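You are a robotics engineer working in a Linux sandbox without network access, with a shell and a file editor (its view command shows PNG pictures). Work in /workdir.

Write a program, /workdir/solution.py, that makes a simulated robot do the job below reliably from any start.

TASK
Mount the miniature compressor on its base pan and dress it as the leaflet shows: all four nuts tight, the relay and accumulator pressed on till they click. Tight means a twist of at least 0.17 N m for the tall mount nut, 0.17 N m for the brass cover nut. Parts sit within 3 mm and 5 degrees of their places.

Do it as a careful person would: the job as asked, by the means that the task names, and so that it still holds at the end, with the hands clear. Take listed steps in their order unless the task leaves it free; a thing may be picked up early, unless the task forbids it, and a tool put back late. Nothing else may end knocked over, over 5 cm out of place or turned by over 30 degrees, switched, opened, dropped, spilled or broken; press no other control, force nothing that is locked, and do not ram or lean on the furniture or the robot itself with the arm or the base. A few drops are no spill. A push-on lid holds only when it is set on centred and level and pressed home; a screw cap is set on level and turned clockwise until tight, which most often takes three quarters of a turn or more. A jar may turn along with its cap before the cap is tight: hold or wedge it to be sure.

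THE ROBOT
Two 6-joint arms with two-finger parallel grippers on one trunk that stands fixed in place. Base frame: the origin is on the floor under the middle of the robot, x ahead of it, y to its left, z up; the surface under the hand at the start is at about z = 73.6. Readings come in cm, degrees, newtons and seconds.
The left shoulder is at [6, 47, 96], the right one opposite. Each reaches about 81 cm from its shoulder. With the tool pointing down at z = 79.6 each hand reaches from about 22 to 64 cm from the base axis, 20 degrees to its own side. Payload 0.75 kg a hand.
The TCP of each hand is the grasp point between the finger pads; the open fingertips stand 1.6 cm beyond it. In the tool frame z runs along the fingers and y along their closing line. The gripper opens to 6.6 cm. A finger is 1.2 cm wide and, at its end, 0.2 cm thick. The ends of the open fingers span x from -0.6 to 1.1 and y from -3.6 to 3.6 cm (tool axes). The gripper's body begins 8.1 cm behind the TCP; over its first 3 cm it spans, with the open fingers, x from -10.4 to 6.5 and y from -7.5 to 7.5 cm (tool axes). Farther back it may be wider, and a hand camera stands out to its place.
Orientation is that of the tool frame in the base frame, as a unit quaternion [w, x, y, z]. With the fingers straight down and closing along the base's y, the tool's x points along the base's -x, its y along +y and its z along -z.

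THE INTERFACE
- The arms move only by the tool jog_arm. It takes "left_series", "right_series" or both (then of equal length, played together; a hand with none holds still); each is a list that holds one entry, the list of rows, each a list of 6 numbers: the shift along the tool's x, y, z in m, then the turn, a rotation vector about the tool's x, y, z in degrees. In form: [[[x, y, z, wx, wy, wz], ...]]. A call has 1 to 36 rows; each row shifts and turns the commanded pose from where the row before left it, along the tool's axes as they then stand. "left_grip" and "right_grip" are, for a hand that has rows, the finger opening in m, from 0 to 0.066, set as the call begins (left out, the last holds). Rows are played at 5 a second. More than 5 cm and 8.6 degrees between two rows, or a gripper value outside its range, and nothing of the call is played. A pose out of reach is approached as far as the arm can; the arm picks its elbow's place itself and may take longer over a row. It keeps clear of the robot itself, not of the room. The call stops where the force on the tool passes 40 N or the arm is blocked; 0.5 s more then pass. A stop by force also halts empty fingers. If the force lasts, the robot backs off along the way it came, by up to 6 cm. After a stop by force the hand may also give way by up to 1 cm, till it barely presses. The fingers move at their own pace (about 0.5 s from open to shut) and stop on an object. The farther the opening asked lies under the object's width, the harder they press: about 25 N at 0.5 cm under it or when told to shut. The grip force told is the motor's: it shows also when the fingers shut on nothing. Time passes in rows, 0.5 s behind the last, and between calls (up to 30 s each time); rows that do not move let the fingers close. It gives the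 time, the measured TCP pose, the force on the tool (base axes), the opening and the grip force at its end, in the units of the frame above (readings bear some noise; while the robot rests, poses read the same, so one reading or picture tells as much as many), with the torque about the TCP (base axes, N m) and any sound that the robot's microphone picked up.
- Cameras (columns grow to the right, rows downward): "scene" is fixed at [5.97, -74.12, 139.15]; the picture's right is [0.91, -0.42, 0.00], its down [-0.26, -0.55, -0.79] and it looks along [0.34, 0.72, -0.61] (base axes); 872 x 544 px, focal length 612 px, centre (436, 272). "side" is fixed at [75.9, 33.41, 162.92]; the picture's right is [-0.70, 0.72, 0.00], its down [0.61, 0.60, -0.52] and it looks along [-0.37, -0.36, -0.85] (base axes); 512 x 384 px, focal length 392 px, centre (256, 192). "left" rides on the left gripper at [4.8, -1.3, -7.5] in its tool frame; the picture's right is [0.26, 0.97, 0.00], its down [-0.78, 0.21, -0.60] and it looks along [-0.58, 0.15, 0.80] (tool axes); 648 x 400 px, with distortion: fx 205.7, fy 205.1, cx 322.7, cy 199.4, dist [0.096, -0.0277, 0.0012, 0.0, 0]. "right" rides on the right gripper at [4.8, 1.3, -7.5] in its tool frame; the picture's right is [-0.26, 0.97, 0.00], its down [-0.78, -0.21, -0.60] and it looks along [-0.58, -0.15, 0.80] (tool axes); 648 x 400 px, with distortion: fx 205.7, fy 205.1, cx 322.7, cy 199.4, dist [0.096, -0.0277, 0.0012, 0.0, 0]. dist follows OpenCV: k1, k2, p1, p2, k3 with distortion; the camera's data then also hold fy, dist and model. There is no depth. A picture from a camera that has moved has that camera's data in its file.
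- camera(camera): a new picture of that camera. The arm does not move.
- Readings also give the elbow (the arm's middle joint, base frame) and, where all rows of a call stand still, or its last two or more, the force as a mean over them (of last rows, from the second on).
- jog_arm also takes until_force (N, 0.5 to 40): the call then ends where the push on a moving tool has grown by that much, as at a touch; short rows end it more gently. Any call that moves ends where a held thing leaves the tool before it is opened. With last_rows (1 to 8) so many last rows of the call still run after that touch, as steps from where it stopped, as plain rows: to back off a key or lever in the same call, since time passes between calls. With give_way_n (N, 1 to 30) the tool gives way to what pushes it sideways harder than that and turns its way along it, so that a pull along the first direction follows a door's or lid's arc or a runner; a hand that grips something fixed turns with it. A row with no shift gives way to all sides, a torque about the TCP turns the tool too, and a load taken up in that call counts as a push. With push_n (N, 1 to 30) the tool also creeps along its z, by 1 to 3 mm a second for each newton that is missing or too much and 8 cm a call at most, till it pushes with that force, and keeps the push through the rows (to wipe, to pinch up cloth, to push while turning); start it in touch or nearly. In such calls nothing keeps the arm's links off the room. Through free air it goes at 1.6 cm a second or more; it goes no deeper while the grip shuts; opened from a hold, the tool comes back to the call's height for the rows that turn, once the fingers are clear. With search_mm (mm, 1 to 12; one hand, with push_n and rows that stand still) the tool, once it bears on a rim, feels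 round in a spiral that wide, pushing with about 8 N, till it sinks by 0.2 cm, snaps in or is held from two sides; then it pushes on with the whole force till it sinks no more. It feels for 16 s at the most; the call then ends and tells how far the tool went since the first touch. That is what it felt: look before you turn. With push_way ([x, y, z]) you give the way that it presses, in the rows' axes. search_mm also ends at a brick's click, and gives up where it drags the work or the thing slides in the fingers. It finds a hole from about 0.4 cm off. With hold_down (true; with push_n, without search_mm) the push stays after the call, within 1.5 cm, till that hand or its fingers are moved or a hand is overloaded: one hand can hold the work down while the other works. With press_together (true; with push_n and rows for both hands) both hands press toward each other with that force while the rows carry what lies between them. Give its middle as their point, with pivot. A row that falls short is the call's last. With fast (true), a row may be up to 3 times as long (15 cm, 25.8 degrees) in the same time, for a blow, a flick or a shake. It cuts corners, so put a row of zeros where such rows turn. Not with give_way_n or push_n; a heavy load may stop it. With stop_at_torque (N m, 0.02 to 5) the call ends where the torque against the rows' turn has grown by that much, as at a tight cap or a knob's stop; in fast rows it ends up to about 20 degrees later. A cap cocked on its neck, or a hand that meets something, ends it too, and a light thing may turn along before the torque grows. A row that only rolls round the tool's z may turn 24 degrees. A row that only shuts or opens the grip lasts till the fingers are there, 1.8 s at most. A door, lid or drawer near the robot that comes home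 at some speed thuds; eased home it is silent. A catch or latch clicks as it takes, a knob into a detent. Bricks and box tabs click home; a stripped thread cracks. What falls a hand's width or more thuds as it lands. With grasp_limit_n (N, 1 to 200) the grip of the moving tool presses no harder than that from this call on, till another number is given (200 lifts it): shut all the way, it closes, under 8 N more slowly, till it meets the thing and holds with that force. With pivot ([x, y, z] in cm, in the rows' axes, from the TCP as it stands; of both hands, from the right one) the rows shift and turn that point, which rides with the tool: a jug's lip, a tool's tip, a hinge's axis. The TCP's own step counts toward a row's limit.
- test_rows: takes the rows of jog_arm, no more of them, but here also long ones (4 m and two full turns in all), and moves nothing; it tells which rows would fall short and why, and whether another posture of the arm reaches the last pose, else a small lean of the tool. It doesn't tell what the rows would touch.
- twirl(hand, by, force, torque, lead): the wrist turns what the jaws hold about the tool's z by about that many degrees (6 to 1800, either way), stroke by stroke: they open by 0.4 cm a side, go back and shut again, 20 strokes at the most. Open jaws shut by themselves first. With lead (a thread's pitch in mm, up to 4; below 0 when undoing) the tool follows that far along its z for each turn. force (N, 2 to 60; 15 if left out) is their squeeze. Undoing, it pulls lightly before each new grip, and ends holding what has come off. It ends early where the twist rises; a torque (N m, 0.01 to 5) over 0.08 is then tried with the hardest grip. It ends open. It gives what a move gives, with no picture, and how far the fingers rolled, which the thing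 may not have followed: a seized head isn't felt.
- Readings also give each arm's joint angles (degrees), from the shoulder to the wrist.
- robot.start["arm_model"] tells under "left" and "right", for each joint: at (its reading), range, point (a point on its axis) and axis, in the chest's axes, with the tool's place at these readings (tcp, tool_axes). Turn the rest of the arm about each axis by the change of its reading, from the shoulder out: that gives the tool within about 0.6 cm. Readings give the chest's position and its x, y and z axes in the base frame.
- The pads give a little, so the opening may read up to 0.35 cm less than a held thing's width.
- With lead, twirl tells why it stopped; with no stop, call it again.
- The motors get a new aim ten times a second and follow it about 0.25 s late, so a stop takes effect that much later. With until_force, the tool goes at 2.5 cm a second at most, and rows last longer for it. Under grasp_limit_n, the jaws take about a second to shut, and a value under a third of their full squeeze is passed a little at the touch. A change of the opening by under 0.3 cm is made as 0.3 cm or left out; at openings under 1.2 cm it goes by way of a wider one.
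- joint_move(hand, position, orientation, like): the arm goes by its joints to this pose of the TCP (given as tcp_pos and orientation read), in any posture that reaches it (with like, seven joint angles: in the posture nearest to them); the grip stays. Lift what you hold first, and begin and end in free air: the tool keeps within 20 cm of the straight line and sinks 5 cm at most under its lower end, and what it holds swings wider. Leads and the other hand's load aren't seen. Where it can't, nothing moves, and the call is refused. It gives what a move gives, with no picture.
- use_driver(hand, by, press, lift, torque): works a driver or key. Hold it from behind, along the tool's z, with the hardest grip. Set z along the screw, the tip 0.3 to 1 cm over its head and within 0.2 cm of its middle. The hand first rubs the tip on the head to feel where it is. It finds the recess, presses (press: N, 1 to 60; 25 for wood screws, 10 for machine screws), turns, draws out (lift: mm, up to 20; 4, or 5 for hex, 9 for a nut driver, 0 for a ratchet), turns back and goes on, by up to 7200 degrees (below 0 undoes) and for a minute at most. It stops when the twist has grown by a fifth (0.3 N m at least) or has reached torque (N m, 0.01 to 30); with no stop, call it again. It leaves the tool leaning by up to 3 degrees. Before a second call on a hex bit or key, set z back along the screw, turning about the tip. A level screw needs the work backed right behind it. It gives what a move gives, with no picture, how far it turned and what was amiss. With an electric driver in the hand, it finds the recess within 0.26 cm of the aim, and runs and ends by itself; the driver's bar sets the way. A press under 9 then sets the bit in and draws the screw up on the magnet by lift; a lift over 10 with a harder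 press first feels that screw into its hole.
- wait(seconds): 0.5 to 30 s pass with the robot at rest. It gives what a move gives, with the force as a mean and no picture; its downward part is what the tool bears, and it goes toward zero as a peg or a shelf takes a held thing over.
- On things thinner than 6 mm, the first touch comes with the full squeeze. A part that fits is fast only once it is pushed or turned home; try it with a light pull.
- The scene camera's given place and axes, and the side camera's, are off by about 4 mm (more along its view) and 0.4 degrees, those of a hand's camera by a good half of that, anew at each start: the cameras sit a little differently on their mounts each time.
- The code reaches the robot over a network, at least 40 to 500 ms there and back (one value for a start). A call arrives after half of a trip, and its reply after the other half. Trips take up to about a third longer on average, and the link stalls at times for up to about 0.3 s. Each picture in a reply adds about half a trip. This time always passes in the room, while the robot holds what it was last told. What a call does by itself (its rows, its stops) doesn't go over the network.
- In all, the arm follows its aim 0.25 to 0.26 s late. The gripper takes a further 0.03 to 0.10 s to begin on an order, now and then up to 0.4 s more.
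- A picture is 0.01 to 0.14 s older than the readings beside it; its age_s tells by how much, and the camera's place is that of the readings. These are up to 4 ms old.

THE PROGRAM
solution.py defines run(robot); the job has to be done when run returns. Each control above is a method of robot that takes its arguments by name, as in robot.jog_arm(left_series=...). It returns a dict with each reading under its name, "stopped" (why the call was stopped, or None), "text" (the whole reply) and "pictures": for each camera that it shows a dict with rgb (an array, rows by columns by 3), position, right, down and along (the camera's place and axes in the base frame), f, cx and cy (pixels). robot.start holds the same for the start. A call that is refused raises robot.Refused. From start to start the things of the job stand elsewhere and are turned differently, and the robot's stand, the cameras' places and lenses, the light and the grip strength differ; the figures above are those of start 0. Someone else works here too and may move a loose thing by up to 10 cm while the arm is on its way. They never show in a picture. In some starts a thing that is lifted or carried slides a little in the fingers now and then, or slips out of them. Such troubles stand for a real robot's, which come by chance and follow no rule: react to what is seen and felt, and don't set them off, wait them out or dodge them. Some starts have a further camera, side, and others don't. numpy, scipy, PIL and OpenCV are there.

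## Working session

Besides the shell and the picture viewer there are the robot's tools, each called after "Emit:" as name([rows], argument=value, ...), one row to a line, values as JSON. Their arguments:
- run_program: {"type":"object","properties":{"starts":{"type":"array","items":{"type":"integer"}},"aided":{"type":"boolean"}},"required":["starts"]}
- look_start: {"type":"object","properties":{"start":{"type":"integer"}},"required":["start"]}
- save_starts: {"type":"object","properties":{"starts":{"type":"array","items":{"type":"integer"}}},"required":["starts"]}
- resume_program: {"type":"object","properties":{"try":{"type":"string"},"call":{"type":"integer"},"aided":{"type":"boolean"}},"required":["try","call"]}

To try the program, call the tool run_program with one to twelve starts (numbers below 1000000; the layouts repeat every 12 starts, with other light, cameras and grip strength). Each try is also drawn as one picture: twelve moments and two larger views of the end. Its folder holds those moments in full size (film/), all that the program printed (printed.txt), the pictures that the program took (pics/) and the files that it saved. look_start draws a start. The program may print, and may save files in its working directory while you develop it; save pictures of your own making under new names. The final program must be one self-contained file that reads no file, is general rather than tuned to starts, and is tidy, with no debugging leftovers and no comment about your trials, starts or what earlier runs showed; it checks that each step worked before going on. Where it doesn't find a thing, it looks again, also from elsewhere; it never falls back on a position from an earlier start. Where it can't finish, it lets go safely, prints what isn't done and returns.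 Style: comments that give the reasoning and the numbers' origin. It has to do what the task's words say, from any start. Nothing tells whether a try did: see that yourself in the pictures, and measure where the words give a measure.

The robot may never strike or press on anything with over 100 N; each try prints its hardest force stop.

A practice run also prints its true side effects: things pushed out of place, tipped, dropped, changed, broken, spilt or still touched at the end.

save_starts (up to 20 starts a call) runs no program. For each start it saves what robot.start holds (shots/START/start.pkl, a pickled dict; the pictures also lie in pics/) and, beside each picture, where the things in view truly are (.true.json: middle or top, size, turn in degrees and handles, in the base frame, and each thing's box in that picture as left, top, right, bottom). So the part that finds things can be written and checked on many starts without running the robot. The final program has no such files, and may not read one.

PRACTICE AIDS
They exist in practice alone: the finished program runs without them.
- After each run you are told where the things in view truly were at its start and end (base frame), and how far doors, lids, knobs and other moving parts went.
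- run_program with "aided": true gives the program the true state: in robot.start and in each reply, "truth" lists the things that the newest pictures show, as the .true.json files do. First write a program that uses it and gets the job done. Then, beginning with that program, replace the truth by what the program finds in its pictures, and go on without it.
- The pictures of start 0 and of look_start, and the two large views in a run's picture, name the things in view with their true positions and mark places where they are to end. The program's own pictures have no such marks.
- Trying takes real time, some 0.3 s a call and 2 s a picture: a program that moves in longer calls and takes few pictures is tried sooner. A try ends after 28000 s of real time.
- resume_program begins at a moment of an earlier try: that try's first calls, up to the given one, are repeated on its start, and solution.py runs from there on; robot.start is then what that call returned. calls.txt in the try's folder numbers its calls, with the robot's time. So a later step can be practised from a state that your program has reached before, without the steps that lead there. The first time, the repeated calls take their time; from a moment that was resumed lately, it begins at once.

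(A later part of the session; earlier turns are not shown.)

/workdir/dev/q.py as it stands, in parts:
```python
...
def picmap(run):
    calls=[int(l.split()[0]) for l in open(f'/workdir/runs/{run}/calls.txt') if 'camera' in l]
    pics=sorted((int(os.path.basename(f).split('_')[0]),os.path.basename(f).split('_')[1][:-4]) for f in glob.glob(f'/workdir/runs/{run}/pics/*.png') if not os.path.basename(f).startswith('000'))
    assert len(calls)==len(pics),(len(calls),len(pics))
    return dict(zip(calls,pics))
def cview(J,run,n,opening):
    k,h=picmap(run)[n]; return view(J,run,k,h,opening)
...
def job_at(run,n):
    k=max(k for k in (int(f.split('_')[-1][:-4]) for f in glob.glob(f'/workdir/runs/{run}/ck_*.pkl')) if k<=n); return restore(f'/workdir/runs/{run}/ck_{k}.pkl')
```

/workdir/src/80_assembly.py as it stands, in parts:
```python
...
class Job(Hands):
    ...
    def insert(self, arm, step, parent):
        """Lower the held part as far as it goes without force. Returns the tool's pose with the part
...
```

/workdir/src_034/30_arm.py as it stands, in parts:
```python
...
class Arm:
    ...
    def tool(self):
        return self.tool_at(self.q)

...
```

```bash
cd /workdir && cat > /tmp/a.py <<'E'
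import sys; sys.path.insert(0,'/workdir/dev')
from q import *
run='034_start36'
J=job_at(run,900)
ims=[]
for n in (906,908,921,923):
    k,h=picmap(run)[n]
    v=cview(J,run,n,3.3)
    print(n,k,h,v.q if hasattr(v,'q') else '', v.tool[:3,3])
    ims.append(cv2.imread(f'runs/{run}/pics/{k:03d}_{h}.png'))
cv2.imwrite('v/a.png',np.vstack([np.hstack(ims[:2]),np.hstack(ims[2:])]))
print(J.arms[0].errors, J.arms[1].errors)
E
python3 /tmp/a.py; cat src/10_geometry.py | sed -n 75,158p
```

```text
906 964 left [ 56.39  60.83  33.1   -0.58  84.25 -89.64] [38.88 -1.54 83.46]
908 966 left [58.45 60.85 33.43 -0.07 84.51 87.69] [36.84 -2.6  83.27]
921 979 left [ 55.53  58.99  32.89  -1.02  84.41 -89.55] [39.95 -1.28 85.46]
923 981 left [56.51 59.02 31.97 -0.77 85.01 89.57] [39.11 -2.   85.91]
[-0.53 -0.17 -0.02  0.75  2.8   0.92  0.24  0.2   0.12  0.14  0.   -0.02  0.16 -0.01 -0.17 -0.03  0.02 -0.01  0.3  -0.23  0.35] [ 1.06 -0.27  0.12 -2.18  1.14 -2.31 -0.01 -0.12  0.06 -0.03 -0.01  0.01 -0.15 -0.1   0.17 -0.08 -0.08 -0.08  0.01  0.14  0.46]
    return pose(A[:3, :3] @ rot(turn * t), A[:3, 3] + t * (B[:3, 3] - A[:3, 3]))


def norm(v):
    return math.sqrt(float(np.dot(v, v)))


def unit(v):
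    v = np.asarray(v, float)
    return v / np.maximum(np.linalg.norm(v, axis=-1, keepdims=True), 1e-12)


def angle(a, b):
    return math.degrees(math.acos(np.clip(np.dot(unit(a), unit(b)), -1, 1)))


def wrap(deg):
    return (deg + 180) % 360 - 180


def heading(v):
    return math.degrees(math.atan2(v[1], v[0]))


def swing(a, b):
    """The least rotation that takes direction a to direction b."""
    axis = np.cross(a, b)
    if norm(axis) < 1e-9:
        axis = np.cross(a, [1, 0, 0] if abs(a[0]) < 0.9 else [0, 1, 0])
    return rot(unit(axis) * angle(a, b))


# ---------------------------------------------------------------------------------------------
# Kinematics. The link lengths and joint ranges are those of robot.start["arm_model"]; the
# third of its seven joints is fixed and left out here.
# ---------------------------------------------------------------------------------------------

MIRROR = {"left": -1.0, "right": 1.0}
UPPER_ARM = np.array([5.955, 0.0, 30.0])
FOREARM = 30.0
WRIST_TO_TCP = 19.97
# A few degrees inside the ranges. The elbow is straight at 11 degrees and is kept bent; so is the
# wrist, since the forearm spins where that is straight.
JOINT_LOW = np.array([-170.0, -100.0, 22.0, -170.0, 18.0, -168.0])
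JOINT_HIGH = np.array([170.0, 68.5, 165.0, 170.0, 122.0, 168.0])


class Chain:
    """Forward and inverse kinematics of one arm, whose three wrist axes meet in a point."""

    def __init__(self, hand, shoulder):
        self.sign, self.shoulder = MIRROR[hand], np.asarray(shoulder, float)

    def links(self, q):
        """The elbow, the wrist and the tool pose at the joint angles q."""
        R = rot_z(self.sign * q[0]) @ rot_y(q[1])
        elbow = self.shoulder + R @ UPPER_ARM
        R = R @ rot_y(q[2])
        wrist = elbow + FOREARM * R[:, 2]
        R = R @ rot_z(self.sign * q[3]) @ rot_y(q[4]) @ rot_z(self.sign * q[5])
        return elbow, wrist, pose(R, wrist + WRIST_TO_TCP * R[:, 2])

    def forward(self, q):
        return self.links(q)[2]

    def solve(self, T, flipped=False):
        """The joint angles for a tool pose, with the wrist bent one way or (flipped) the
        other. Toward a pose out of reach the arm is stretched straight."""
        w = T[:3, 3] - WRIST_TO_TCP * T[:3, 2] - self.shoulder
        upper, crank = norm(UPPER_ARM), math.degrees(math.atan2(UPPER_ARM[0], UPPER_ARM[2]))
        cosine = (np.dot(w, w) - upper ** 2 - FOREARM ** 2) / (2 * upper * FOREARM)
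        bend = math.acos(max(-1.0, min(1.0, cosine)))
        waist = heading(w)
        shoulder = math.degrees(math.atan2(math.hypot(w[0], w[1]), w[2])
                                - math.atan2(FOREARM * math.sin(bend), upper + FOREARM * math.cos(bend))) - crank
        elbow = math.degrees(bend) + crank
        M = (rot_z(waist) @ rot_y(shoulder + elbow)).T @ T[:3, :3]
        pitch = math.degrees(math.acos(max(-1.0, min(1.0, M[2, 2]))))
        twist, roll = heading(M[:2, 2]), heading((-M[2, 0], M[2, 1]))
        if flipped:
            twist, pitch, roll = wrap(twist + 180), -pitch, wrap(roll + 180)
        return np.array([self.sign * waist, shoulder, elbow, self.sign * twist, pitch, self.sign * roll])
```

View /workdir/v/a.png

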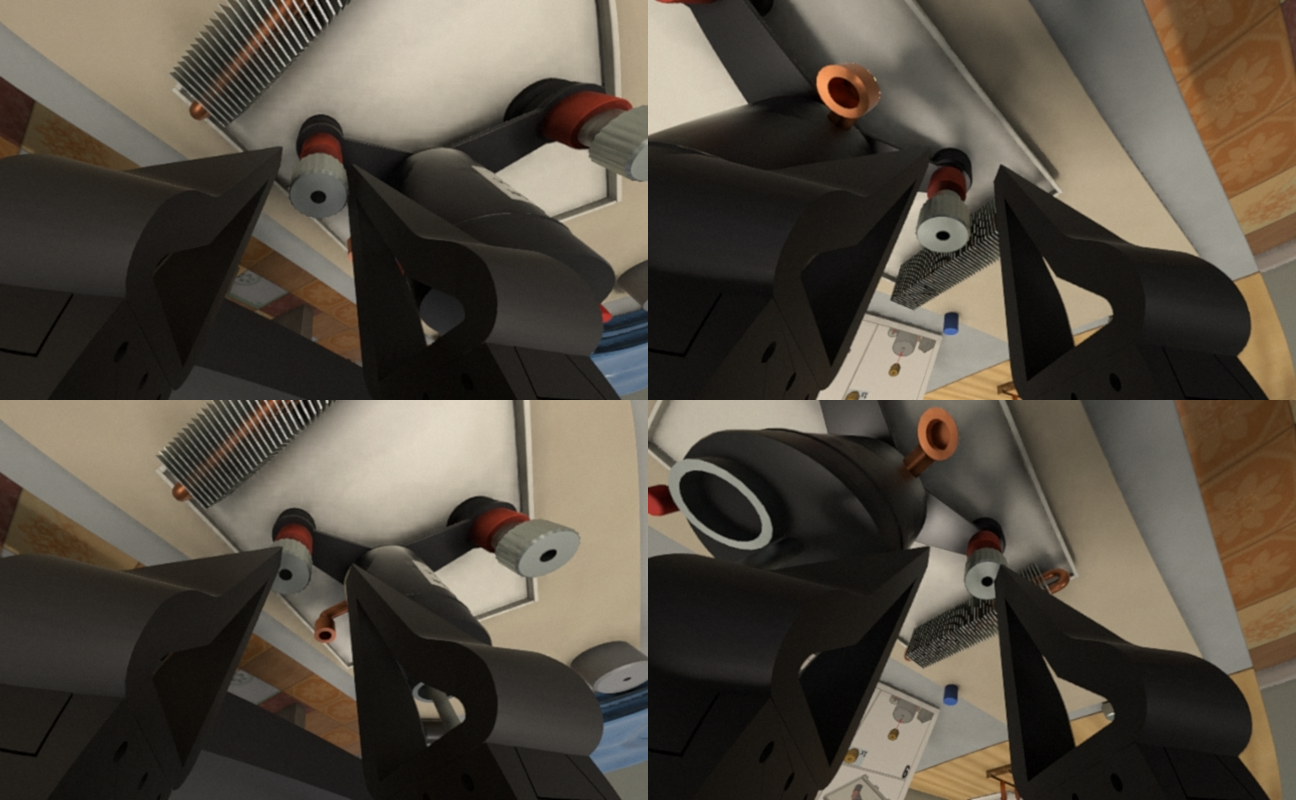

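```bash
cd /workdir && W=170 ./lq 034_start41 500 600 | grep -v "lower " | head -60; echo ......; W=170 ./lq 034_start41 1030 1200
```

```text
 refit pan [-0.01 0.04 0. ] [-0.04 -0.02 -0.18] 0.53 530 snap51
# 510 j r 7 1225.40 [44.0, -10.6, 96.35] F [1.9, 2.6, 2.1] w 2.44 0.00 stopped in row 7 (right hand): the arm was blocked; the commanded pose is now the measured one | st
TROUBLE the right hand was stopped on its way 
 refit pan [-0.03 -0.09 0. ] [0.07 0.06 0.28] 0.41 3001 snap52
DRAW right [-9.35 -5. 2.05] [ 8.64 8.72 -0.04] [ 2.86 4.27 -0. ] 0.20 []
 refit pan [ 0.05 0.05 -0.02] [ 0.02 -0.13 -0.13] 0.52 534 snap53
 take miss [0.02 0.07 0.04]
# 583 j r 4 {'grasp_limit_n': 200, 'right_grip': 0.0} 1410.60 [39.53, -12.51, 76.9] F [-3.7, -3.2, 3.0] w 0.26 32.80 | stops so far: 1
 drawn [-0.04 0.08 0.04] [-0.7 0.8 -1.9] 0.26
 drawn [-0.04 0.08 0.04] [-0.9 1. -1.8] 0.26
 drawn [-0.04 0.08 0.04] [-0.3 0.3 -1.2] 0.26
 drawn [0.03 0.14 0.03] [-19. -19.3 12.2] 0.26
# 588 j r 5 1419.80 [40.27, -11.43, 76.7] F [12.8, 13.4, 0.0] w 0.26 32.40 stopped in row 5 (right hand): the force on the tool passed its limit at 40 N (the readings are
# 589 joint_move r 0 1420.90 [40.28, -11.42, 76.69] F [0.2, -0.4, -0.2] w 0.26 32.50 stops so far: 2, the hardest at 40 N
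 drawn [ 0.67 1.17 -0.18] [ 0.2 -0.4 -0.2] 0.26
# 590 j r 4 1422.60 [40.29, -11.42, 76.69] F [-0.2, -0.1, 0.4] w 0.26 33.00 | stops so far: 2, the hardest at 40 N
# 591 joint_move r 0 1423.70 [40.29, -11.42, 76.69] F [0.0, 0.1, 0.0] w 0.26 33.00 stops so far: 2, the hardest at 40 N
# 592 j r 4 {'right_grip': 0.024} 1425.60 [40.2, -11.36, 76.72] F [-1.0, 0.1, 0.9] w 2.38 0.10 | stops so far: 2, the hardest at 40 N
# 593 j r 13 1429.10 [40.29, -12.66, 82.28] F [-0.9, 0.4, -3.4] w 2.38 0.10 | stops so far: 2, the hardest at 40 N
# 594 j r 19 1433.80 [33.47, -51.54, 109.42] F [2.2, -0.8, 0.0] w 2.38 0.10 | stops so far: 2, the hardest at 40 N
# 595 j l 11 {'left_grip': 0.066} 1436.90 [43.58, 47.87, 101.77] F [1.3, 0.5, 2.0] w 6.53 0.00 | stops so far: 2, the hardest at 40 N
# 597 j l 12 {'left_grip': 0.066} 1440.70 [51.71, 46.51, 101.29] F [-5.3, 0.6, -2.6] w 6.53 0.00 | stops so far: 2, the hardest at 40 N
# 599 j l 13 {'left_grip': 0.066} 1444.70 [35.14, 33.32, 104.36] F [5.3, -1.1, 1.9] w 6.53 0.00 | stops so far: 2, the hardest at 40 N
......
# 1030 j l 1 2451.70 [50.22, 43.98, 75.48] F [-4.4, 0.2, 2.1] w 3.60 0.20 | stops so far: 2, the hardest at 40 N
# 1031 j l 3 2453.10 [50.36, 43.94, 75.51] F [-2.1, -0.2, -0.5] w 3.60 0.00 | stops so far: 2, the hardest at 40 N
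 take miss [ 0.02 -0.01 -0.13]
# 1032 j l 6 {'grasp_limit_n': 8, 'left_grip': 0.0} 2456.20 [50.33, 43.87, 75.52] F [-1.9, -0.1, 0.5] w 2.11 7.70 | stops so far: 2, the hardest at 40 N
# 1033 j l 7 2458.50 [50.52, 43.8, 77.63] F [-0.8, 0.6, -3.6] w 2.11 7.60 | stops so far: 2, the hardest at 40 N
 refit red bush [-0.08 0.01 0.11] [ 0.14 1.41 -0. ] 0.64 46 snap88
 hold False [51.16 43.59 76.64] 0.71 TRUE [50.2, 43.8, 76.4] y-64 t1
# 1035 j l 34 2466.80 [38.84, 4.58, 84.45] F [1.9, -1.8, 1.9] w 2.11 8.00 | stops so far: 2, the hardest at 40 N
 refit red bush [-0.04 0.01 0.1 ] [ 0.29 0.62 -0. ] 0.61 49 snap89
 hold False [39.22 3.98 83.53] 1.02 TRUE [38.6, 4.1, 83.2] y-169 t1
 refit pan [ 0.02 -0.03 0. ] [-0. -0. -0.1] 0.59 77 snap90
# 1037 j l 7 2469.60 [38.77, 4.68, 82.51] F [1.3, -1.1, 1.9] w 2.11 7.80 | stops so far: 2, the hardest at 40 N
# 1038 j l 1 2470.70 [38.47, 4.58, 82.31] F [0.1, 0.2, 1.0] w 2.11 7.50 | stops so far: 2, the hardest at 40 N
# 1039 j l 1 2471.70 [38.23, 4.84, 82.14] F [-4.3, 5.6, 0.1] w 2.11 7.60 | stops so far: 2, the hardest at 40 N
# 1040 j l 1 2472.80 [38.46, 4.56, 82.1] F [-0.6, 1.1, 1.0] w 2.11 7.10 | stops so far: 2, the hardest at 40 N
# 1041 j l 3 2474.30 [38.26, 4.79, 82.11] F [-1.3, 2.4, -1.1] w 2.11 7.00 | stops so far: 2, the hardest at 40 N
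# 1042 j l 3 2475.80 [38.46, 4.5, 82.5] F [4.4, -6.2, -2.1] w 2.11 7.60 | stops so far: 2, the hardest at 40 N
# 1043 j l 1 2476.90 [38.57, 4.56, 82.51] F [3.7, -5.0, -1.9] w 2.11 7.80 | stops so far: 2, the hardest at 40 N
# 1044 j l 1 2477.90 [38.56, 4.71, 82.54] F [6.2, -6.8, -1.5] w 2.11 7.00 | stops so far: 2, the hardest at 40 N
 above [0.06 0.01 3.04] TRUE [38.3, 4.2, 81.3] y-170 t1
# 1045 j l 3 2479.40 [38.52, 4.67, 82.12] F [0.9, -0.6, 1.5] w 2.11 7.60 | stops so far: 2, the hardest at 40 N
 lower 2.64 [ 0.02 -0.03 2.61] [ 0.9 -0.6 1.5]
# 1046 j l 3 2480.90 [38.48, 4.72, 81.73] F [1.7, -2.2, 1.0] w 2.11 7.40 | stops so far: 2, the hardest at 40 N
 lower 2.24 [-0.02 0.01 2.22] [ 1.7 -2.2 1. ]
# 1047 j l 3 2482.40 [38.54, 4.67, 81.44] F [-1.3, 3.0, 0.6] w 2.11 7.70 | stops so far: 2, the hardest at 40 N
 lower 1.84 [ 0.04 -0.04 1.93] [-1.3 3. 0.6]
# 1048 j l 3 2483.80 [38.53, 4.68, 81.28] F [1.8, -1.4, 2.0] w 2.15 8.70 | stops so far: 2, the hardest at 40 N
 lower 1.66 [ 0.03 -0.03 1.77] [ 1.8 -1.4 2. ]
 refit red bush [0. 0.01 0.02] [ 0.19 1.2 -0.01] 0.62 53 snap91
 hold False [38.91 4.04 80.32] 0.82 TRUE [38.3, 4.2, 80.0] y-169 t1
# 1050 j l 3 2485.90 [38.56, 4.68, 81.08] F [1.3, -0.4, 4.4] w 2.18 9.30 | stops so far: 2, the hardest at 40 N
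 lower 1.37 [ 0.06 -0.03 1.57] [ 1.3 -0.4 4.4]
# 1051 j l 3 2487.40 [38.57, 4.73, 80.93] F [-1.8, 3.2, 8.5] w 2.18 9.80 | stops so far: 2, the hardest at 40 N
 lower 0.97 [0.07 0.01 1.42] [-1.8 3.2 8.5]
 lowered [0.07 0.01 1.42] [-1.8 3.2 8.5] TRUE [38.3, 4.3, 79.7] y-169 t1
# 1052 j l 4 2489.10 [38.49, 4.83, 80.91] F [-3.2, 3.9, -0.1] w 2.18 9.00 | stops so far: 2, the hardest at 40 N
# 1053 j l 7 2491.30 [38.52, 4.92, 83.09] F [0.5, -1.0, -2.5] w 2.18 9.70 | stops so far: 2, the hardest at 40 N
 refit red bush [-0. 0. 0.01] [ 0.24 0.73 -0. ] 0.62 52 snap92
 hold False [38.89 4.33 82.13] 0.71 TRUE [38.3, 4.5, 81.8] y-169 t1
 refit pan [ 0.01 -0.03 0. ] [-0. -0. -0.18] 0.68 57 snap93
# 1055 j l 4 2493.60 [38.57, 4.72, 82.66] F [1.8, -0.6, 1.5] w 2.18 9.50 | stops so far: 2, the hardest at 40 N
# 1056 j l 3 2495.10 [38.51, 4.74, 82.38] F [-0.8, 1.0, 0.8] w 2.18 9.60 | stops so far: 2, the hardest at 40 N
 above [0.04 0.05 2.87] TRUE [38.3, 4.3, 81.1] y-169 t1
# 1057 j l 3 2496.60 [38.59, 4.68, 82.03] F [1.0, -1.6, 1.7] w 2.18 10.00 | stops so far: 2, the hardest at 40 N
 lower 2.47 [ 0.13 -0.02 2.52] [ 1. -1.6 1.7]
# 1058 j l 3 2498.00 [38.48, 4.82, 81.47] F [0.5, 0.0, 2.3] w 2.18 9.90 | stops so far: 2, the hardest at 40 N
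 lower 2.07 [0.01 0.14 1.95] [0.5 0. 2.3]
# 1059 j l 3 2499.50 [38.54, 4.78, 81.29] F [0.2, 1.2, 0.1] w 2.18 9.70 | stops so far: 2, the hardest at 40 N
 lower 1.87 [0.08 0.09 1.77] [0.2 1.2 0.1]
 refit red bush [-0.01 0. 0.02] [ 0.07 1.56 -0. ] 0.61 52 snap94
 hold False [38.9 4.15 80.35] 0.79 TRUE [38.3, 4.3, 80.0] y-169 t1
# 1061 j l 3 2501.50 [38.55, 4.78, 80.84] F [0.6, -1.7, 1.2] w 2.18 9.20 | stops so far: 2, the hardest at 40 N
 lower 1.37 [0.09 0.08 1.32] [ 0.6 -1.7 1.2]
# 1062 j l 3 2502.90 [38.53, 4.79, 80.41] F [1.6, -1.6, 1.5] w 2.18 9.30 | stops so far: 2, the hardest at 40 N
 lower 0.97 [0.07 0.08 0.89] [ 1.6 -1.6 1.5]
# 1063 j l 3 2504.40 [38.53, 4.8, 80.1] F [0.7, -0.9, 1.2] w 2.18 9.50 | stops so far: 2, the hardest at 40 N
 lower 0.57 [0.07 0.09 0.58] [ 0.7 -0.9 1.2]
# 1064 j l 3 2505.90 [38.52, 4.78, 79.68] F [-1.3, 1.2, 4.2] w 2.18 9.10 | stops so far: 2, the hardest at 40 N
 lower 0.17 [0.06 0.07 0.16] [-1.3 1.2 4.2]
 lowered [0.06 0.07 0.16] [-1.3 1.2 4.2] TRUE [38.3, 4.3, 78.4] y-169 t1
# 1065 j l 4 2507.70 [38.48, 4.81, 79.69] F [-2.4, 2.2, -0.3] w 2.18 9.60 | stops so far: 2, the hardest at 40 N
# 1066 j l 4 {'left_grip': 0.032} 2509.50 [38.56, 4.87, 79.67] F [-1.6, 1.7, -0.9] w 3.20 0.10 | stops so far: 2, the hardest at 40 N
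# 1067 j l 9 2512.30 [38.56, 4.81, 83.72] F [1.1, -1.4, -3.1] w 3.20 0.10 | stops so far: 2, the hardest at 40 N
 refit red bush [0. 0.04 0.01] [ 0.84 -0.71 -0. ] 0.75 47 snap95
MOUNTED red bush [38.87 4.12 78.57] TRUE [38.3, 4.4, 78.4] y-169 t0
CHECKPOINT 9 1068 cpu 124.65
# 1069 j l 25 2518.80 [48.7, 28.08, 81.28] F [0.5, 0.1, 1.7] w 3.20 0.10 | stops so far: 2, the hardest at 40 N
# 1070 j l 4 {'left_grip': 0.066} 2520.70 [48.54, 28.12, 81.11] F [-3.0, 1.1, 1.6] w 6.60 0.10 | stops so far: 2, the hardest at 40 N
# 1072 j l 10 2524.10 [51.66, 32.84, 79.47] F [5.1, -2.6, -3.2] w 6.60 0.10 | stops so far: 2, the hardest at 40 N
# 1074 j l 24 2530.40 [51.73, 34.22, 81.51] F [1.0, -0.4, -2.1] w 6.60 0.00 | stops so far: 2, the hardest at 40 N
# 1076 j l 11 2534.00 [49.75, 29.44, 79.52] F [-5.5, 2.0, 0.8] w 6.60 0.00 | stops so far: 2, the hardest at 40 N
INSPECT tall nut [52.17 30.06 75.9 ] [-0.04 0.03 -0.04] 1.92 0.49 52.42 snap96 TRUE [51.3, 30.3, 75.6] y-107 t0
LEG tall nut [52.17 30.06 75.9 ] left [ 0. 0. -1.] goal [50.17 9.47 80.53] [0.01 0.01 1. ] cpu 126.55
# 1078 j l 4 {'left_grip': 0.039} 2539.30 [49.87, 29.35, 79.52] F [-1.4, 0.1, -0.1] w 3.89 0.10 | stops so far: 2, the hardest at 40 N
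# 1079 j l 18 2543.80 [51.4, 30.34, 81.9] F [-1.1, 0.9, -2.2] w 3.89 0.20 | stops so far: 2, the hardest at 40 N
 refit tall nut [ 0.01 0.02 -0. ] [ 0.01 -0.01 0.01] 0.47 66 snap97
# 1081 j l 5 2546.20 [51.32, 30.64, 79.42] F [-0.4, 0.1, 1.3] w 3.89 0.00 | stops so far: 2, the hardest at 40 N
# 1082 j l 6 2548.30 [51.45, 30.77, 77.47] F [-0.2, -0.7, 2.1] w 3.89 0.10 | stops so far: 2, the hardest at 40 N
# 1083 j l 1 2549.40 [51.32, 30.8, 77.33] F [2.0, 1.0, 0.9] w 3.89 0.00 | stops so far: 2, the hardest at 40 N
# 1084 j l 3 2550.90 [51.24, 30.79, 77.33] F [-1.1, 0.3, -0.4] w 3.89 0.10 | stops so far: 2, the hardest at 40 N
# 1085 j l 3 2552.40 [51.45, 30.57, 77.53] F [0.3, 0.4, -1.9] w 3.89 0.00 | stops so far: 2, the hardest at 40 N
# 1086 j l 1 2553.50 [51.45, 30.57, 77.53] F [2.1, -0.5, -1.4] w 3.89 0.10 | stops so far: 2, the hardest at 40 N
# 1087 j l 1 2554.60 [51.52, 30.54, 77.57] F [3.7, -1.4, -1.9] w 3.89 0.00 | stops so far: 2, the hardest at 40 N
# 1088 j l 1 2555.60 [51.57, 30.54, 77.68] F [5.3, -2.2, -2.4] w 3.89 0.10 | stops so far: 2, the hardest at 40 N
# 1089 j l 1 2556.80 [51.22, 30.76, 77.69] F [0.6, -0.4, -2.2] w 3.89 0.00 | stops so far: 2, the hardest at 40 N
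# 1090 j l 1 2557.90 [51.27, 30.74, 77.69] F [2.4, -1.2, -2.6] w 3.89 0.00 | stops so far: 2, the hardest at 40 N
# 1091 j l 1 2559.00 [51.61, 30.66, 77.66] F [5.5, -2.2, -2.5] w 3.89 0.00 | stops so far: 2, the hardest at 40 N
# 1092 j l 1 2560.10 [51.47, 30.67, 77.69] F [3.1, -0.8, -2.3] w 3.89 0.10 | stops so far: 2, the hardest at 40 N
 take miss [0.07 0.01 0.15]
# 1093 j l 4 {'grasp_limit_n': 200, 'left_grip': 0.0} 2561.90 [51.46, 30.66, 77.69] F [5.5, -1.7, 0.4] w 2.34 33.10 | stops so far: 2, the hardest at 40 N
# 1094 j l 6 2564.00 [51.36, 30.67, 79.75] F [-0.4, 0.0, -3.4] w 2.34 33.00 | stops so far: 2, the hardest at 40 N
 refit tall nut [-0. 0. -0.04] [ 0.03 3.38 -0.01] 0.55 54 snap98
 hold False [52.08 30.12 77.95] 0.30 TRUE [51.2, 30.3, 77.7] y-107 t1
# 1096 j l 26 2570.70 [49.86, 10.36, 85.43] F [-7.5, 5.9, -1.4] w 2.34 33.00 | stops so far: 2, the hardest at 40 N
 refit tall nut [ 0.05 -0. -0.1 ] [-0.11 1.89 0.01] 0.56 53 snap99
 hold False [50.12 9.5 83.69] 0.88 TRUE [49.5, 9.8, 83.4] y12 t1
 refit pan [ 0.13 -0.01 0. ] [-0. 0. -0.05] 0.38 67 snap100
# 1098 j l 6 2573.30 [49.88, 10.34, 83.6] F [0.2, 0.3, 0.8] w 2.34 32.90 | stops so far: 2, the hardest at 40 N
# 1099 j l 1 2574.30 [49.85, 10.37, 83.38] F [-6.0, 4.0, -0.9] w 2.34 32.80 | stops so far: 2, the hardest at 40 N
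# 1100 j l 1 2575.40 [49.83, 10.39, 83.25] F [-7.6, 6.8, 0.4] w 2.34 33.10 | stops so far: 2, the hardest at 40 N
# 1101 j l 1 2576.50 [49.89, 10.36, 83.23] F [-4.3, 2.7, 1.9] w 2.34 32.70 | stops so far: 2, the hardest at 40 N
# 1102 j l 3 2578.00 [49.88, 10.35, 83.32] F [-11.2, 8.4, -0.9] w 2.34 33.00 | stops so far: 2, the hardest at 40 N
# 1103 j l 1 2579.10 [49.92, 10.32, 83.3] F [-13.3, 11.0, -0.2] w 2.34 33.20 | stops so far: 2, the hardest at 40 N
# 1104 j l 1 2580.20 [49.92, 10.32, 83.28] F [-11.5, 10.8, 0.5] w 2.34 32.60 | stops so far: 2, the hardest at 40 N
# 1105 j l 1 2581.30 [49.9, 10.34, 83.12] F [-5.1, 3.5, 6.4] w 2.34 33.20 | stops so far: 2, the hardest at 40 N
# 1106 j l 3 2582.80 [49.89, 10.33, 83.11] F [4.3, -4.3, -1.1] w 2.34 33.20 | stops so far: 2, the hardest at 40 N
# 1107 j l 3 2584.30 [49.89, 10.33, 83.11] F [3.9, -3.6, -1.4] w 2.34 33.00 | stops so far: 2, the hardest at 40 N
# 1108 j l 3 2585.70 [49.88, 10.33, 83.11] F [4.5, -5.0, -3.2] w 2.34 33.10 | stops so far: 2, the hardest at 40 N
 above [-0.12 0.04 0.87] TRUE [49.5, 9.8, 81.1] y12 t0
# 1109 j l 3 2587.20 [49.91, 10.32, 83.11] F [-11.8, 8.6, 5.2] w 2.34 32.80 | stops so far: 2, the hardest at 40 N
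 lower 0.47 [-0.08 0.01 0.87] [-11.8 8.6 5.2]
# 1110 j l 3 2588.70 [49.92, 10.32, 83.12] F [-12.7, 9.3, 9.0] w 2.34 32.90 | stops so far: 2, the hardest at 40 N
 lower 0.07 [-0.07 0.01 0.88] [-12.7 9.3 9. ]
 lowered [-0.07 0.01 0.88] [-12.7 9.3 9. ] TRUE [49.6, 9.8, 81.1] y12 t0
# 1111 j l 4 2590.30 [49.93, 10.27, 83.25] F [-8.6, 7.0, -1.3] w 2.34 32.90 | stops so far: 2, the hardest at 40 N
# 1112 j l 24 {'grasp_limit_n': 15} 2596.00 [49.95, 10.27, 83.24] F [-10.5, 7.4, -0.9] w 2.38 17.20 | stops so far: 2, the hardest at 40 N
# 1113 j l 4 2597.70 [50.34, 10.04, 83.63] F [4.1, -3.5, -0.6] w 2.38 17.00 | stops so far: 2, the hardest at 40 N
 turned [ 0.47 -0.29 1.41] [ 4.1 -3.5 -0.6] [-0.01 0.1 0.01] TRUE [50.0, 9.4, 81.6] y86 t1
# 1114 j l 3 {'grasp_limit_n': 3} 2599.20 [50.35, 10.03, 83.57] F [6.2, -5.0, -1.6] w 2.41 4.50 | stops so far: 2, the hardest at 40 N
# 1115 j l 6 2601.20 [50.63, 9.82, 86.08] F [3.4, -2.8, -3.9] w 2.41 4.70 | stops so far: 2, the hardest at 40 N
# 1116 j l 2 2602.50 [50.8, 9.77, 86.4] F [7.8, -6.4, -2.2] w 2.41 5.00 | stops so far: 2, the hardest at 40 N
 pulled [ 1.18 -0.36 4.22] [ 7.8 -6.4 -2.2] 2.41 TRUE [50.6, 9.1, 84.4] y86 t2
# 1117 j l 3 {'grasp_limit_n': 7} 2604.00 [50.8, 9.77, 86.4] F [9.2, -7.0, -1.4] w 2.41 5.00 | stops so far: 2, the hardest at 40 N
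 trouble over the seat the tall nut does not take the thread
TROUBLE the tall nut does not take the thread 
# 1118 j l 6 2606.00 [50.8, 9.77, 86.4] F [8.2, -6.3, -1.1] w 2.41 5.10 | stops so far: 2, the hardest at 40 N
# 1119 j l 28 2612.60 [45.69, 30.74, 79.97] F [0.4, -0.2, 0.3] w 2.41 5.50 | stops so far: 2, the hardest at 40 N
# 1120 j l 6 2614.60 [45.44, 30.78, 78.5] F [0.3, -0.4, 1.6] w 2.41 4.10 | stops so far: 2, the hardest at 40 N
# 1121 j l 3 2616.10 [45.29, 30.83, 78.19] F [0.7, 0.0, 0.6] w 2.41 4.50 | stops so far: 2, the hardest at 40 N
 lower 0.46 [ 0.09 -0.05 0.54] [0.7 0. 0.6]
# 1122 j l 3 2617.70 [45.32, 30.82, 77.88] F [-0.4, 0.4, 1.5] w 2.41 4.90 | stops so far: 2, the hardest at 40 N
 lower 0.06 [ 0.12 -0.06 0.23] [-0.4 0.4 1.5]
# 1123 j l 3 2619.20 [45.37, 30.81, 77.67] F [-0.8, 0.7, 6.5] w 2.41 4.70 | stops so far: 2, the hardest at 40 N
 lower -0.34 [ 0.17 -0.08 0.02] [-0.8 0.7 6.5]
 set down 0.02
# 1124 j l 4 2620.90 [45.37, 30.8, 77.7] F [-3.0, 1.7, -1.5] w 2.41 4.20 | stops so far: 2, the hardest at 40 N
# 1125 j l 4 {'left_grip': 0.039} 2622.80 [45.42, 30.78, 77.7] F [0.1, 0.1, -1.1] w 3.99 0.00 | stops so far: 2, the hardest at 40 N
# 1126 j l 9 2625.40 [45.57, 30.76, 82.0] F [0.2, -1.1, -3.5] w 3.99 0.00 | stops so far: 2, the hardest at 40 N
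# 1127 j l 5 2627.30 [49.16, 30.4, 81.29] F [-5.4, 3.0, -0.1] w 3.99 0.10 | stops so far: 2, the hardest at 40 N
# 1128 j l 4 {'left_grip': 0.066} 2629.20 [49.17, 30.44, 81.3] F [-3.8, 1.2, 1.3] w 6.60 0.00 | stops so far: 2, the hardest at 40 N
# 1130 j l 9 2632.40 [45.8, 32.93, 79.91] F [5.3, -1.5, -2.4] w 6.60 0.10 | stops so far: 2, the hardest at 40 N
# 1132 j l 9 2635.60 [46.85, 31.8, 82.19] F [3.6, -1.1, -2.6] w 6.60 0.00 | stops so far: 2, the hardest at 40 N
# 1134 j l 36 2644.20 [42.17, 29.34, 82.96] F [1.9, -1.0, -2.1] w 6.60 0.10 | stops so far: 2, the hardest at 40 N
# 1135 j l 4 2645.90 [41.82, 29.48, 80.22] F [-2.9, 1.8, 1.7] w 6.60 0.00 | stops so far: 2, the hardest at 40 N
INSPECT tall nut [46.1 30.23 75.87] [-0.05 -0.03 0.04] 2.20 0.51 58.88 snap101 TRUE [45.3, 30.4, 75.6] y-108 t0
LEG tall nut [46.1 30.23 75.87] left [ 0. 0. -1.] goal [50.17 9.47 80.53] [0.01 0.01 1. ] cpu 128.34
# 1137 j l 36 2655.80 [43.63, 24.4, 94.03] F [-3.2, 3.4, -0.8] w 6.60 0.10 | stops so far: 2, the hardest at 40 N
# 1138 j l 23 2661.30 [37.1, 11.19, 85.53] F [1.7, 0.4, 1.9] w 6.60 0.00 | stops so far: 2, the hardest at 40 N
# 1140 j l 20 2666.80 [42.47, 12.92, 89.56] F [-4.1, 2.4, -1.1] w 6.60 0.00 | stops so far: 2, the hardest at 40 N
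# 1142 j l 19 2672.00 [44.16, 15.44, 86.61] F [0.1, -1.2, 1.5] w 6.60 0.10 | stops so far: 2, the hardest at 40 N
# 1144 j l 20 2677.50 [41.51, 7.79, 89.6] F [0.1, 0.7, 1.1] w 6.60 0.10 | stops so far: 2, the hardest at 40 N
 refit pan [ 0.06 -0.08 -0.02] [-0.01 0.07 -0.24] 0.59 398 snap102
# 1146 j l 4 {'left_grip': 0.039} 2681.30 [41.47, 7.82, 89.51] F [-2.0, 2.4, 0.6] w 3.89 0.10 | stops so far: 2, the hardest at 40 N
# 1147 j l 32 2688.60 [45.34, 30.84, 81.64] F [1.6, -0.5, 1.3] w 3.89 0.10 | stops so far: 2, the hardest at 40 N
 refit tall nut [ 0.04 -0.05 -0. ] [ 0. 0.01 -0. ] 0.49 66 snap103
# 1149 j l 5 2690.90 [45.24, 30.95, 79.76] F [1.4, -0.1, 1.6] w 3.89 0.00 | stops so far: 2, the hardest at 40 N
# 1150 j l 1 2692.00 [45.31, 30.84, 79.65] F [2.0, -1.0, 0.8] w 3.89 0.00 | stops so far: 2, the hardest at 40 N
# 1151 j l 6 2694.10 [45.2, 30.8, 77.64] F [-2.8, 1.4, 1.1] w 3.89 0.00 | stops so far: 2, the hardest at 40 N
# 1152 j l 1 2695.20 [45.41, 30.68, 77.58] F [0.2, -0.2, 0.5] w 3.89 0.00 | stops so far: 2, the hardest at 40 N
# 1153 j l 1 2696.40 [45.41, 30.68, 77.58] F [0.6, -0.2, 1.2] w 3.89 0.10 | stops so far: 2, the hardest at 40 N
# 1154 j l 1 2697.50 [45.28, 30.78, 77.57] F [-2.8, 1.3, 1.1] w 3.89 0.10 | stops so far: 2, the hardest at 40 N
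 take miss [-0.07 0.02 -0.01]
# 1155 j l 4 {'grasp_limit_n': 200, 'left_grip': 0.0} 2699.50 [45.27, 30.76, 77.58] F [-2.7, -0.2, 2.6] w 2.34 33.20 | stops so far: 2, the hardest at 40 N
# 1156 j l 7 2701.90 [45.31, 30.67, 79.73] F [0.2, 0.8, -3.6] w 2.34 33.00 | stops so far: 2, the hardest at 40 N
 refit tall nut [ 0.05 0. -0.01] [-0.15 3.45 0.01] 0.55 54 snap104
 hold False [46.14 30.06 78.08] 0.52 TRUE [45.3, 30.3, 77.8] y-108 t0
# 1158 j l 30 2709.30 [49.97, 10.13, 85.21] F [-7.0, 7.3, -0.5] w 2.34 33.20 | stops so far: 2, the hardest at 40 N
 refit tall nut [ 0.06 -0. -0.11] [-0.41 0.72 0.01] 0.61 52 snap105
 hold False [50.21 9.34 83.64] 0.94 TRUE [49.6, 9.6, 83.3] y41 t2
 refit pan [0.06 0.01 0. ] [ 0. 0. -0.04] 0.60 96 snap106
# 1160 j l 6 2712.00 [50.06, 10.05, 83.52] F [1.4, -0.6, 0.9] w 2.34 32.80 | stops so far: 2, the hardest at 40 N
# 1161 j l 1 2713.10 [49.99, 10.16, 83.24] F [6.4, -6.6, 0.2] w 2.34 29.70 | stops so far: 2, the hardest at 40 N
 above [0.01 0. 1.17] TRUE [49.6, 9.8, 81.1] y39 t2
# 1162 j l 3 2714.60 [50.03, 10.09, 83.23] F [-3.3, 4.6, 4.3] w 2.34 32.70 | stops so far: 2, the hardest at 40 N
 lower 0.77 [ 0.05 -0.07 1.16] [-3.3 4.6 4.3]
# 1163 j l 3 2716.00 [50.03, 10.1, 83.21] F [0.0, 0.4, 14.5] w 2.34 33.10 | stops so far: 2, the hardest at 40 N
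 lower 0.37 [ 0.06 -0.07 1.14] [ 0. 0.4 14.5]
 lowered [ 0.06 -0.07 1.14] [ 0. 0.4 14.5] TRUE [49.6, 9.8, 81.1] y38 t0
# 1164 j l 4 2717.70 [50.03, 10.08, 83.21] F [-2.0, 1.2, 0.9] w 2.34 32.90 | stops so far: 2, the hardest at 40 N
# 1165 j l 4 2719.40 [49.91, 10.05, 83.37] F [8.0, -5.8, -13.7] w 2.34 33.30 | stops so far: 2, the hardest at 40 N
# 1166 j l 4 2721.00 [49.79, 10.16, 83.73] F [4.2, -3.5, -14.5] w 2.34 33.10 | stops so far: 2, the hardest at 40 N
 refit tall nut [-0.13 -0.02 0.07] [-0.14 1.99 0. ] 0.59 55 snap107
 hold False [50.04 9.46 82.18] 1.01 TRUE [49.4, 9.9, 81.6] y39 t2
 refit pan [ 0.04 0.03 -0. ] [ 0. -0. -0.06] 0.50 81 snap108
# 1168 j l 3 2723.10 [50.1, 10.25, 83.32] F [-1.1, 1.9, -7.8] w 2.34 33.50 | stops so far: 2, the hardest at 40 N
# 1169 j l 1 2724.20 [50.1, 10.25, 83.32] F [1.0, 0.9, -6.3] w 2.34 33.10 | stops so far: 2, the hardest at 40 N
# 1170 j l 1 2725.20 [50.1, 10.25, 83.31] F [-0.2, 2.6, -6.1] w 2.34 33.00 | stops so far: 2, the hardest at 40 N
# 1171 j l 1 2726.30 [50.1, 10.25, 83.31] F [-2.8, 3.5, -4.8] w 2.34 33.10 | stops so far: 2, the hardest at 40 N
# 1172 j l 1 2727.40 [50.1, 10.25, 83.31] F [-3.8, 6.5, -5.6] w 2.34 32.50 | stops so far: 2, the hardest at 40 N
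# 1173 j l 1 2728.50 [50.1, 10.25, 83.31] F [-4.0, 5.9, -4.8] w 2.34 33.40 | stops so far: 2, the hardest at 40 N
# 1174 j l 1 2729.50 [50.06, 10.24, 83.4] F [-3.2, 5.2, -1.6] w 2.34 32.50 | stops so far: 2, the hardest at 40 N
# 1175 j l 1 2730.60 [50.07, 10.23, 83.41] F [-3.9, 7.2, -1.0] w 2.34 33.10 | stops so far: 2, the hardest at 40 N
# 1176 j l 1 2731.70 [50.06, 10.23, 83.41] F [-1.0, 5.3, -1.2] w 2.34 32.70 | stops so far: 2, the hardest at 40 N
# 1177 j l 1 2732.70 [50.06, 10.23, 83.41] F [-2.5, 7.2, -1.0] w 2.34 33.20 | stops so far: 2, the hardest at 40 N
# 1178 j l 1 2733.80 [50.06, 10.23, 83.41] F [-0.4, 5.4, -0.4] w 2.34 32.80 | stops so far: 2, the hardest at 40 N
 above [0.1 0.15 1.37] TRUE [49.6, 9.9, 81.2] y40 t0
# 1179 j l 3 2735.30 [50.11, 10.2, 83.32] F [-1.3, 5.1, 4.8] w 2.34 32.60 | stops so far: 2, the hardest at 40 N
 lower 0.97 [0.15 0.13 1.28] [-1.3 5.1 4.8]
# 1180 j l 3 2736.80 [50.15, 10.2, 83.3] F [1.3, 2.1, 14.2] w 2.34 32.70 | stops so far: 2, the hardest at 40 N
 lower 0.57 [0.21 0.12 1.27] [ 1.3 2.1 14.2]
 lowered [0.21 0.12 1.27] [ 1.3 2.1 14.2] TRUE [49.7, 9.9, 81.1] y39 t1
# 1181 j l 4 2738.40 [50.14, 10.17, 83.32] F [-3.4, 4.4, 0.9] w 2.34 33.10 | stops so far: 2, the hardest at 40 N
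# 1182 j l 4 2740.20 [49.64, 9.59, 84.24] F [0.7, 0.0, -2.5] w 2.34 33.00 | stops so far: 2, the hardest at 40 N
 refit tall nut [-0.03 -0. 0.06] [-0.3 0.1 0. ] 0.66 52 snap109
 hold False [49.92 8.86 82.69] 0.42 TRUE [49.2, 9.3, 82.0] y39 t1
 refit pan [ 0.17 0.06 -0. ] [0. 0. 0.14] 0.56 85 snap110
# 1184 j l 5 2742.70 [49.31, 9.31, 83.23] F [-2.7, 2.7, 1.2] w 2.34 32.70 | stops so far: 2, the hardest at 40 N
# 1185 j l 1 2743.70 [49.42, 9.47, 83.17] F [2.1, -3.5, 1.3] w 2.34 33.00 | stops so far: 2, the hardest at 40 N
# 1186 j l 1 2744.80 [49.42, 9.45, 82.96] F [0.0, -3.4, 0.8] w 2.34 32.80 | stops so far: 2, the hardest at 40 N
# 1187 j l 5 2746.70 [49.38, 9.47, 82.86] F [2.6, -4.8, -0.8] w 2.34 32.80 | stops so far: 2, the hardest at 40 N
# 1188 j l 5 2748.50 [49.57, 9.37, 83.42] F [-6.9, 1.5, -2.3] w 2.34 33.40 | stops so far: 2, the hardest at 40 N
# 1189 joint_move l 0 2749.70 [49.56, 9.38, 83.42] F [1.0, -4.6, -0.9] w 2.34 32.50 stops so far: 2, the hardest at 40 N
# 1190 j l 1 2750.80 [49.57, 9.37, 83.42] F [3.2, -9.7, -1.2] w 2.34 32.80 | stops so far: 2, the hardest at 40 N
# 1191 j l 1 2751.80 [49.53, 9.4, 83.26] F [6.7, -13.0, -1.3] w 2.34 33.10 | stops so far: 2, the hardest at 40 N
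# 1192 j l 1 2752.80 [49.5, 9.55, 83.28] F [-3.3, -6.3, 0.6] w 2.34 32.50 | stops so far: 2, the hardest at 40 N
# 1193 j l 1 2753.90 [49.54, 9.67, 83.38] F [-9.8, -3.3, -1.8] w 2.34 33.10 | stops so far: 2, the hardest at 40 N
# 1194 j l 1 2755.00 [49.64, 9.72, 83.57] F [-5.8, -8.5, 0.4] w 2.34 33.60 | stops so far: 2, the hardest at 40 N
# 1195 j l 5 2756.90 [49.75, 9.76, 83.57] F [-9.7, -1.5, -3.7] w 2.34 33.10 | stops so far: 2, the hardest at 40 N
# 1196 joint_move l 0 2758.00 [49.75, 9.76, 83.59] F [-10.1, -2.3, -1.7] w 2.34 33.80 stops so far: 2, the hardest at 40 N
# 1197 j l 7 2760.50 [50.86, 11.06, 85.91] F [-0.2, 1.0, -2.8] w 2.34 33.20 | stops so far: 2, the hardest at 40 N
 trouble over the seat the tall nut does not go into its seat
TROUBLE the tall nut does not go into its seat 
# 1198 j l 6 2762.70 [50.87, 11.04, 85.98] F [-1.1, 0.2, -2.7] w 2.34 32.70 | stops so far: 2, the hardest at 40 N
# 1199 j l 29 2769.40 [52.38, 42.49, 78.39] F [1.6, -0.8, 1.3] w 2.34 32.90 | stops so far: 2, the hardest at 40 N
# 1200 j l 6 2771.50 [52.28, 42.21, 77.1] F [1.2, 0.1, 1.7] w 2.34 33.10 | stops so far: 2, the hardest at 40 N
```

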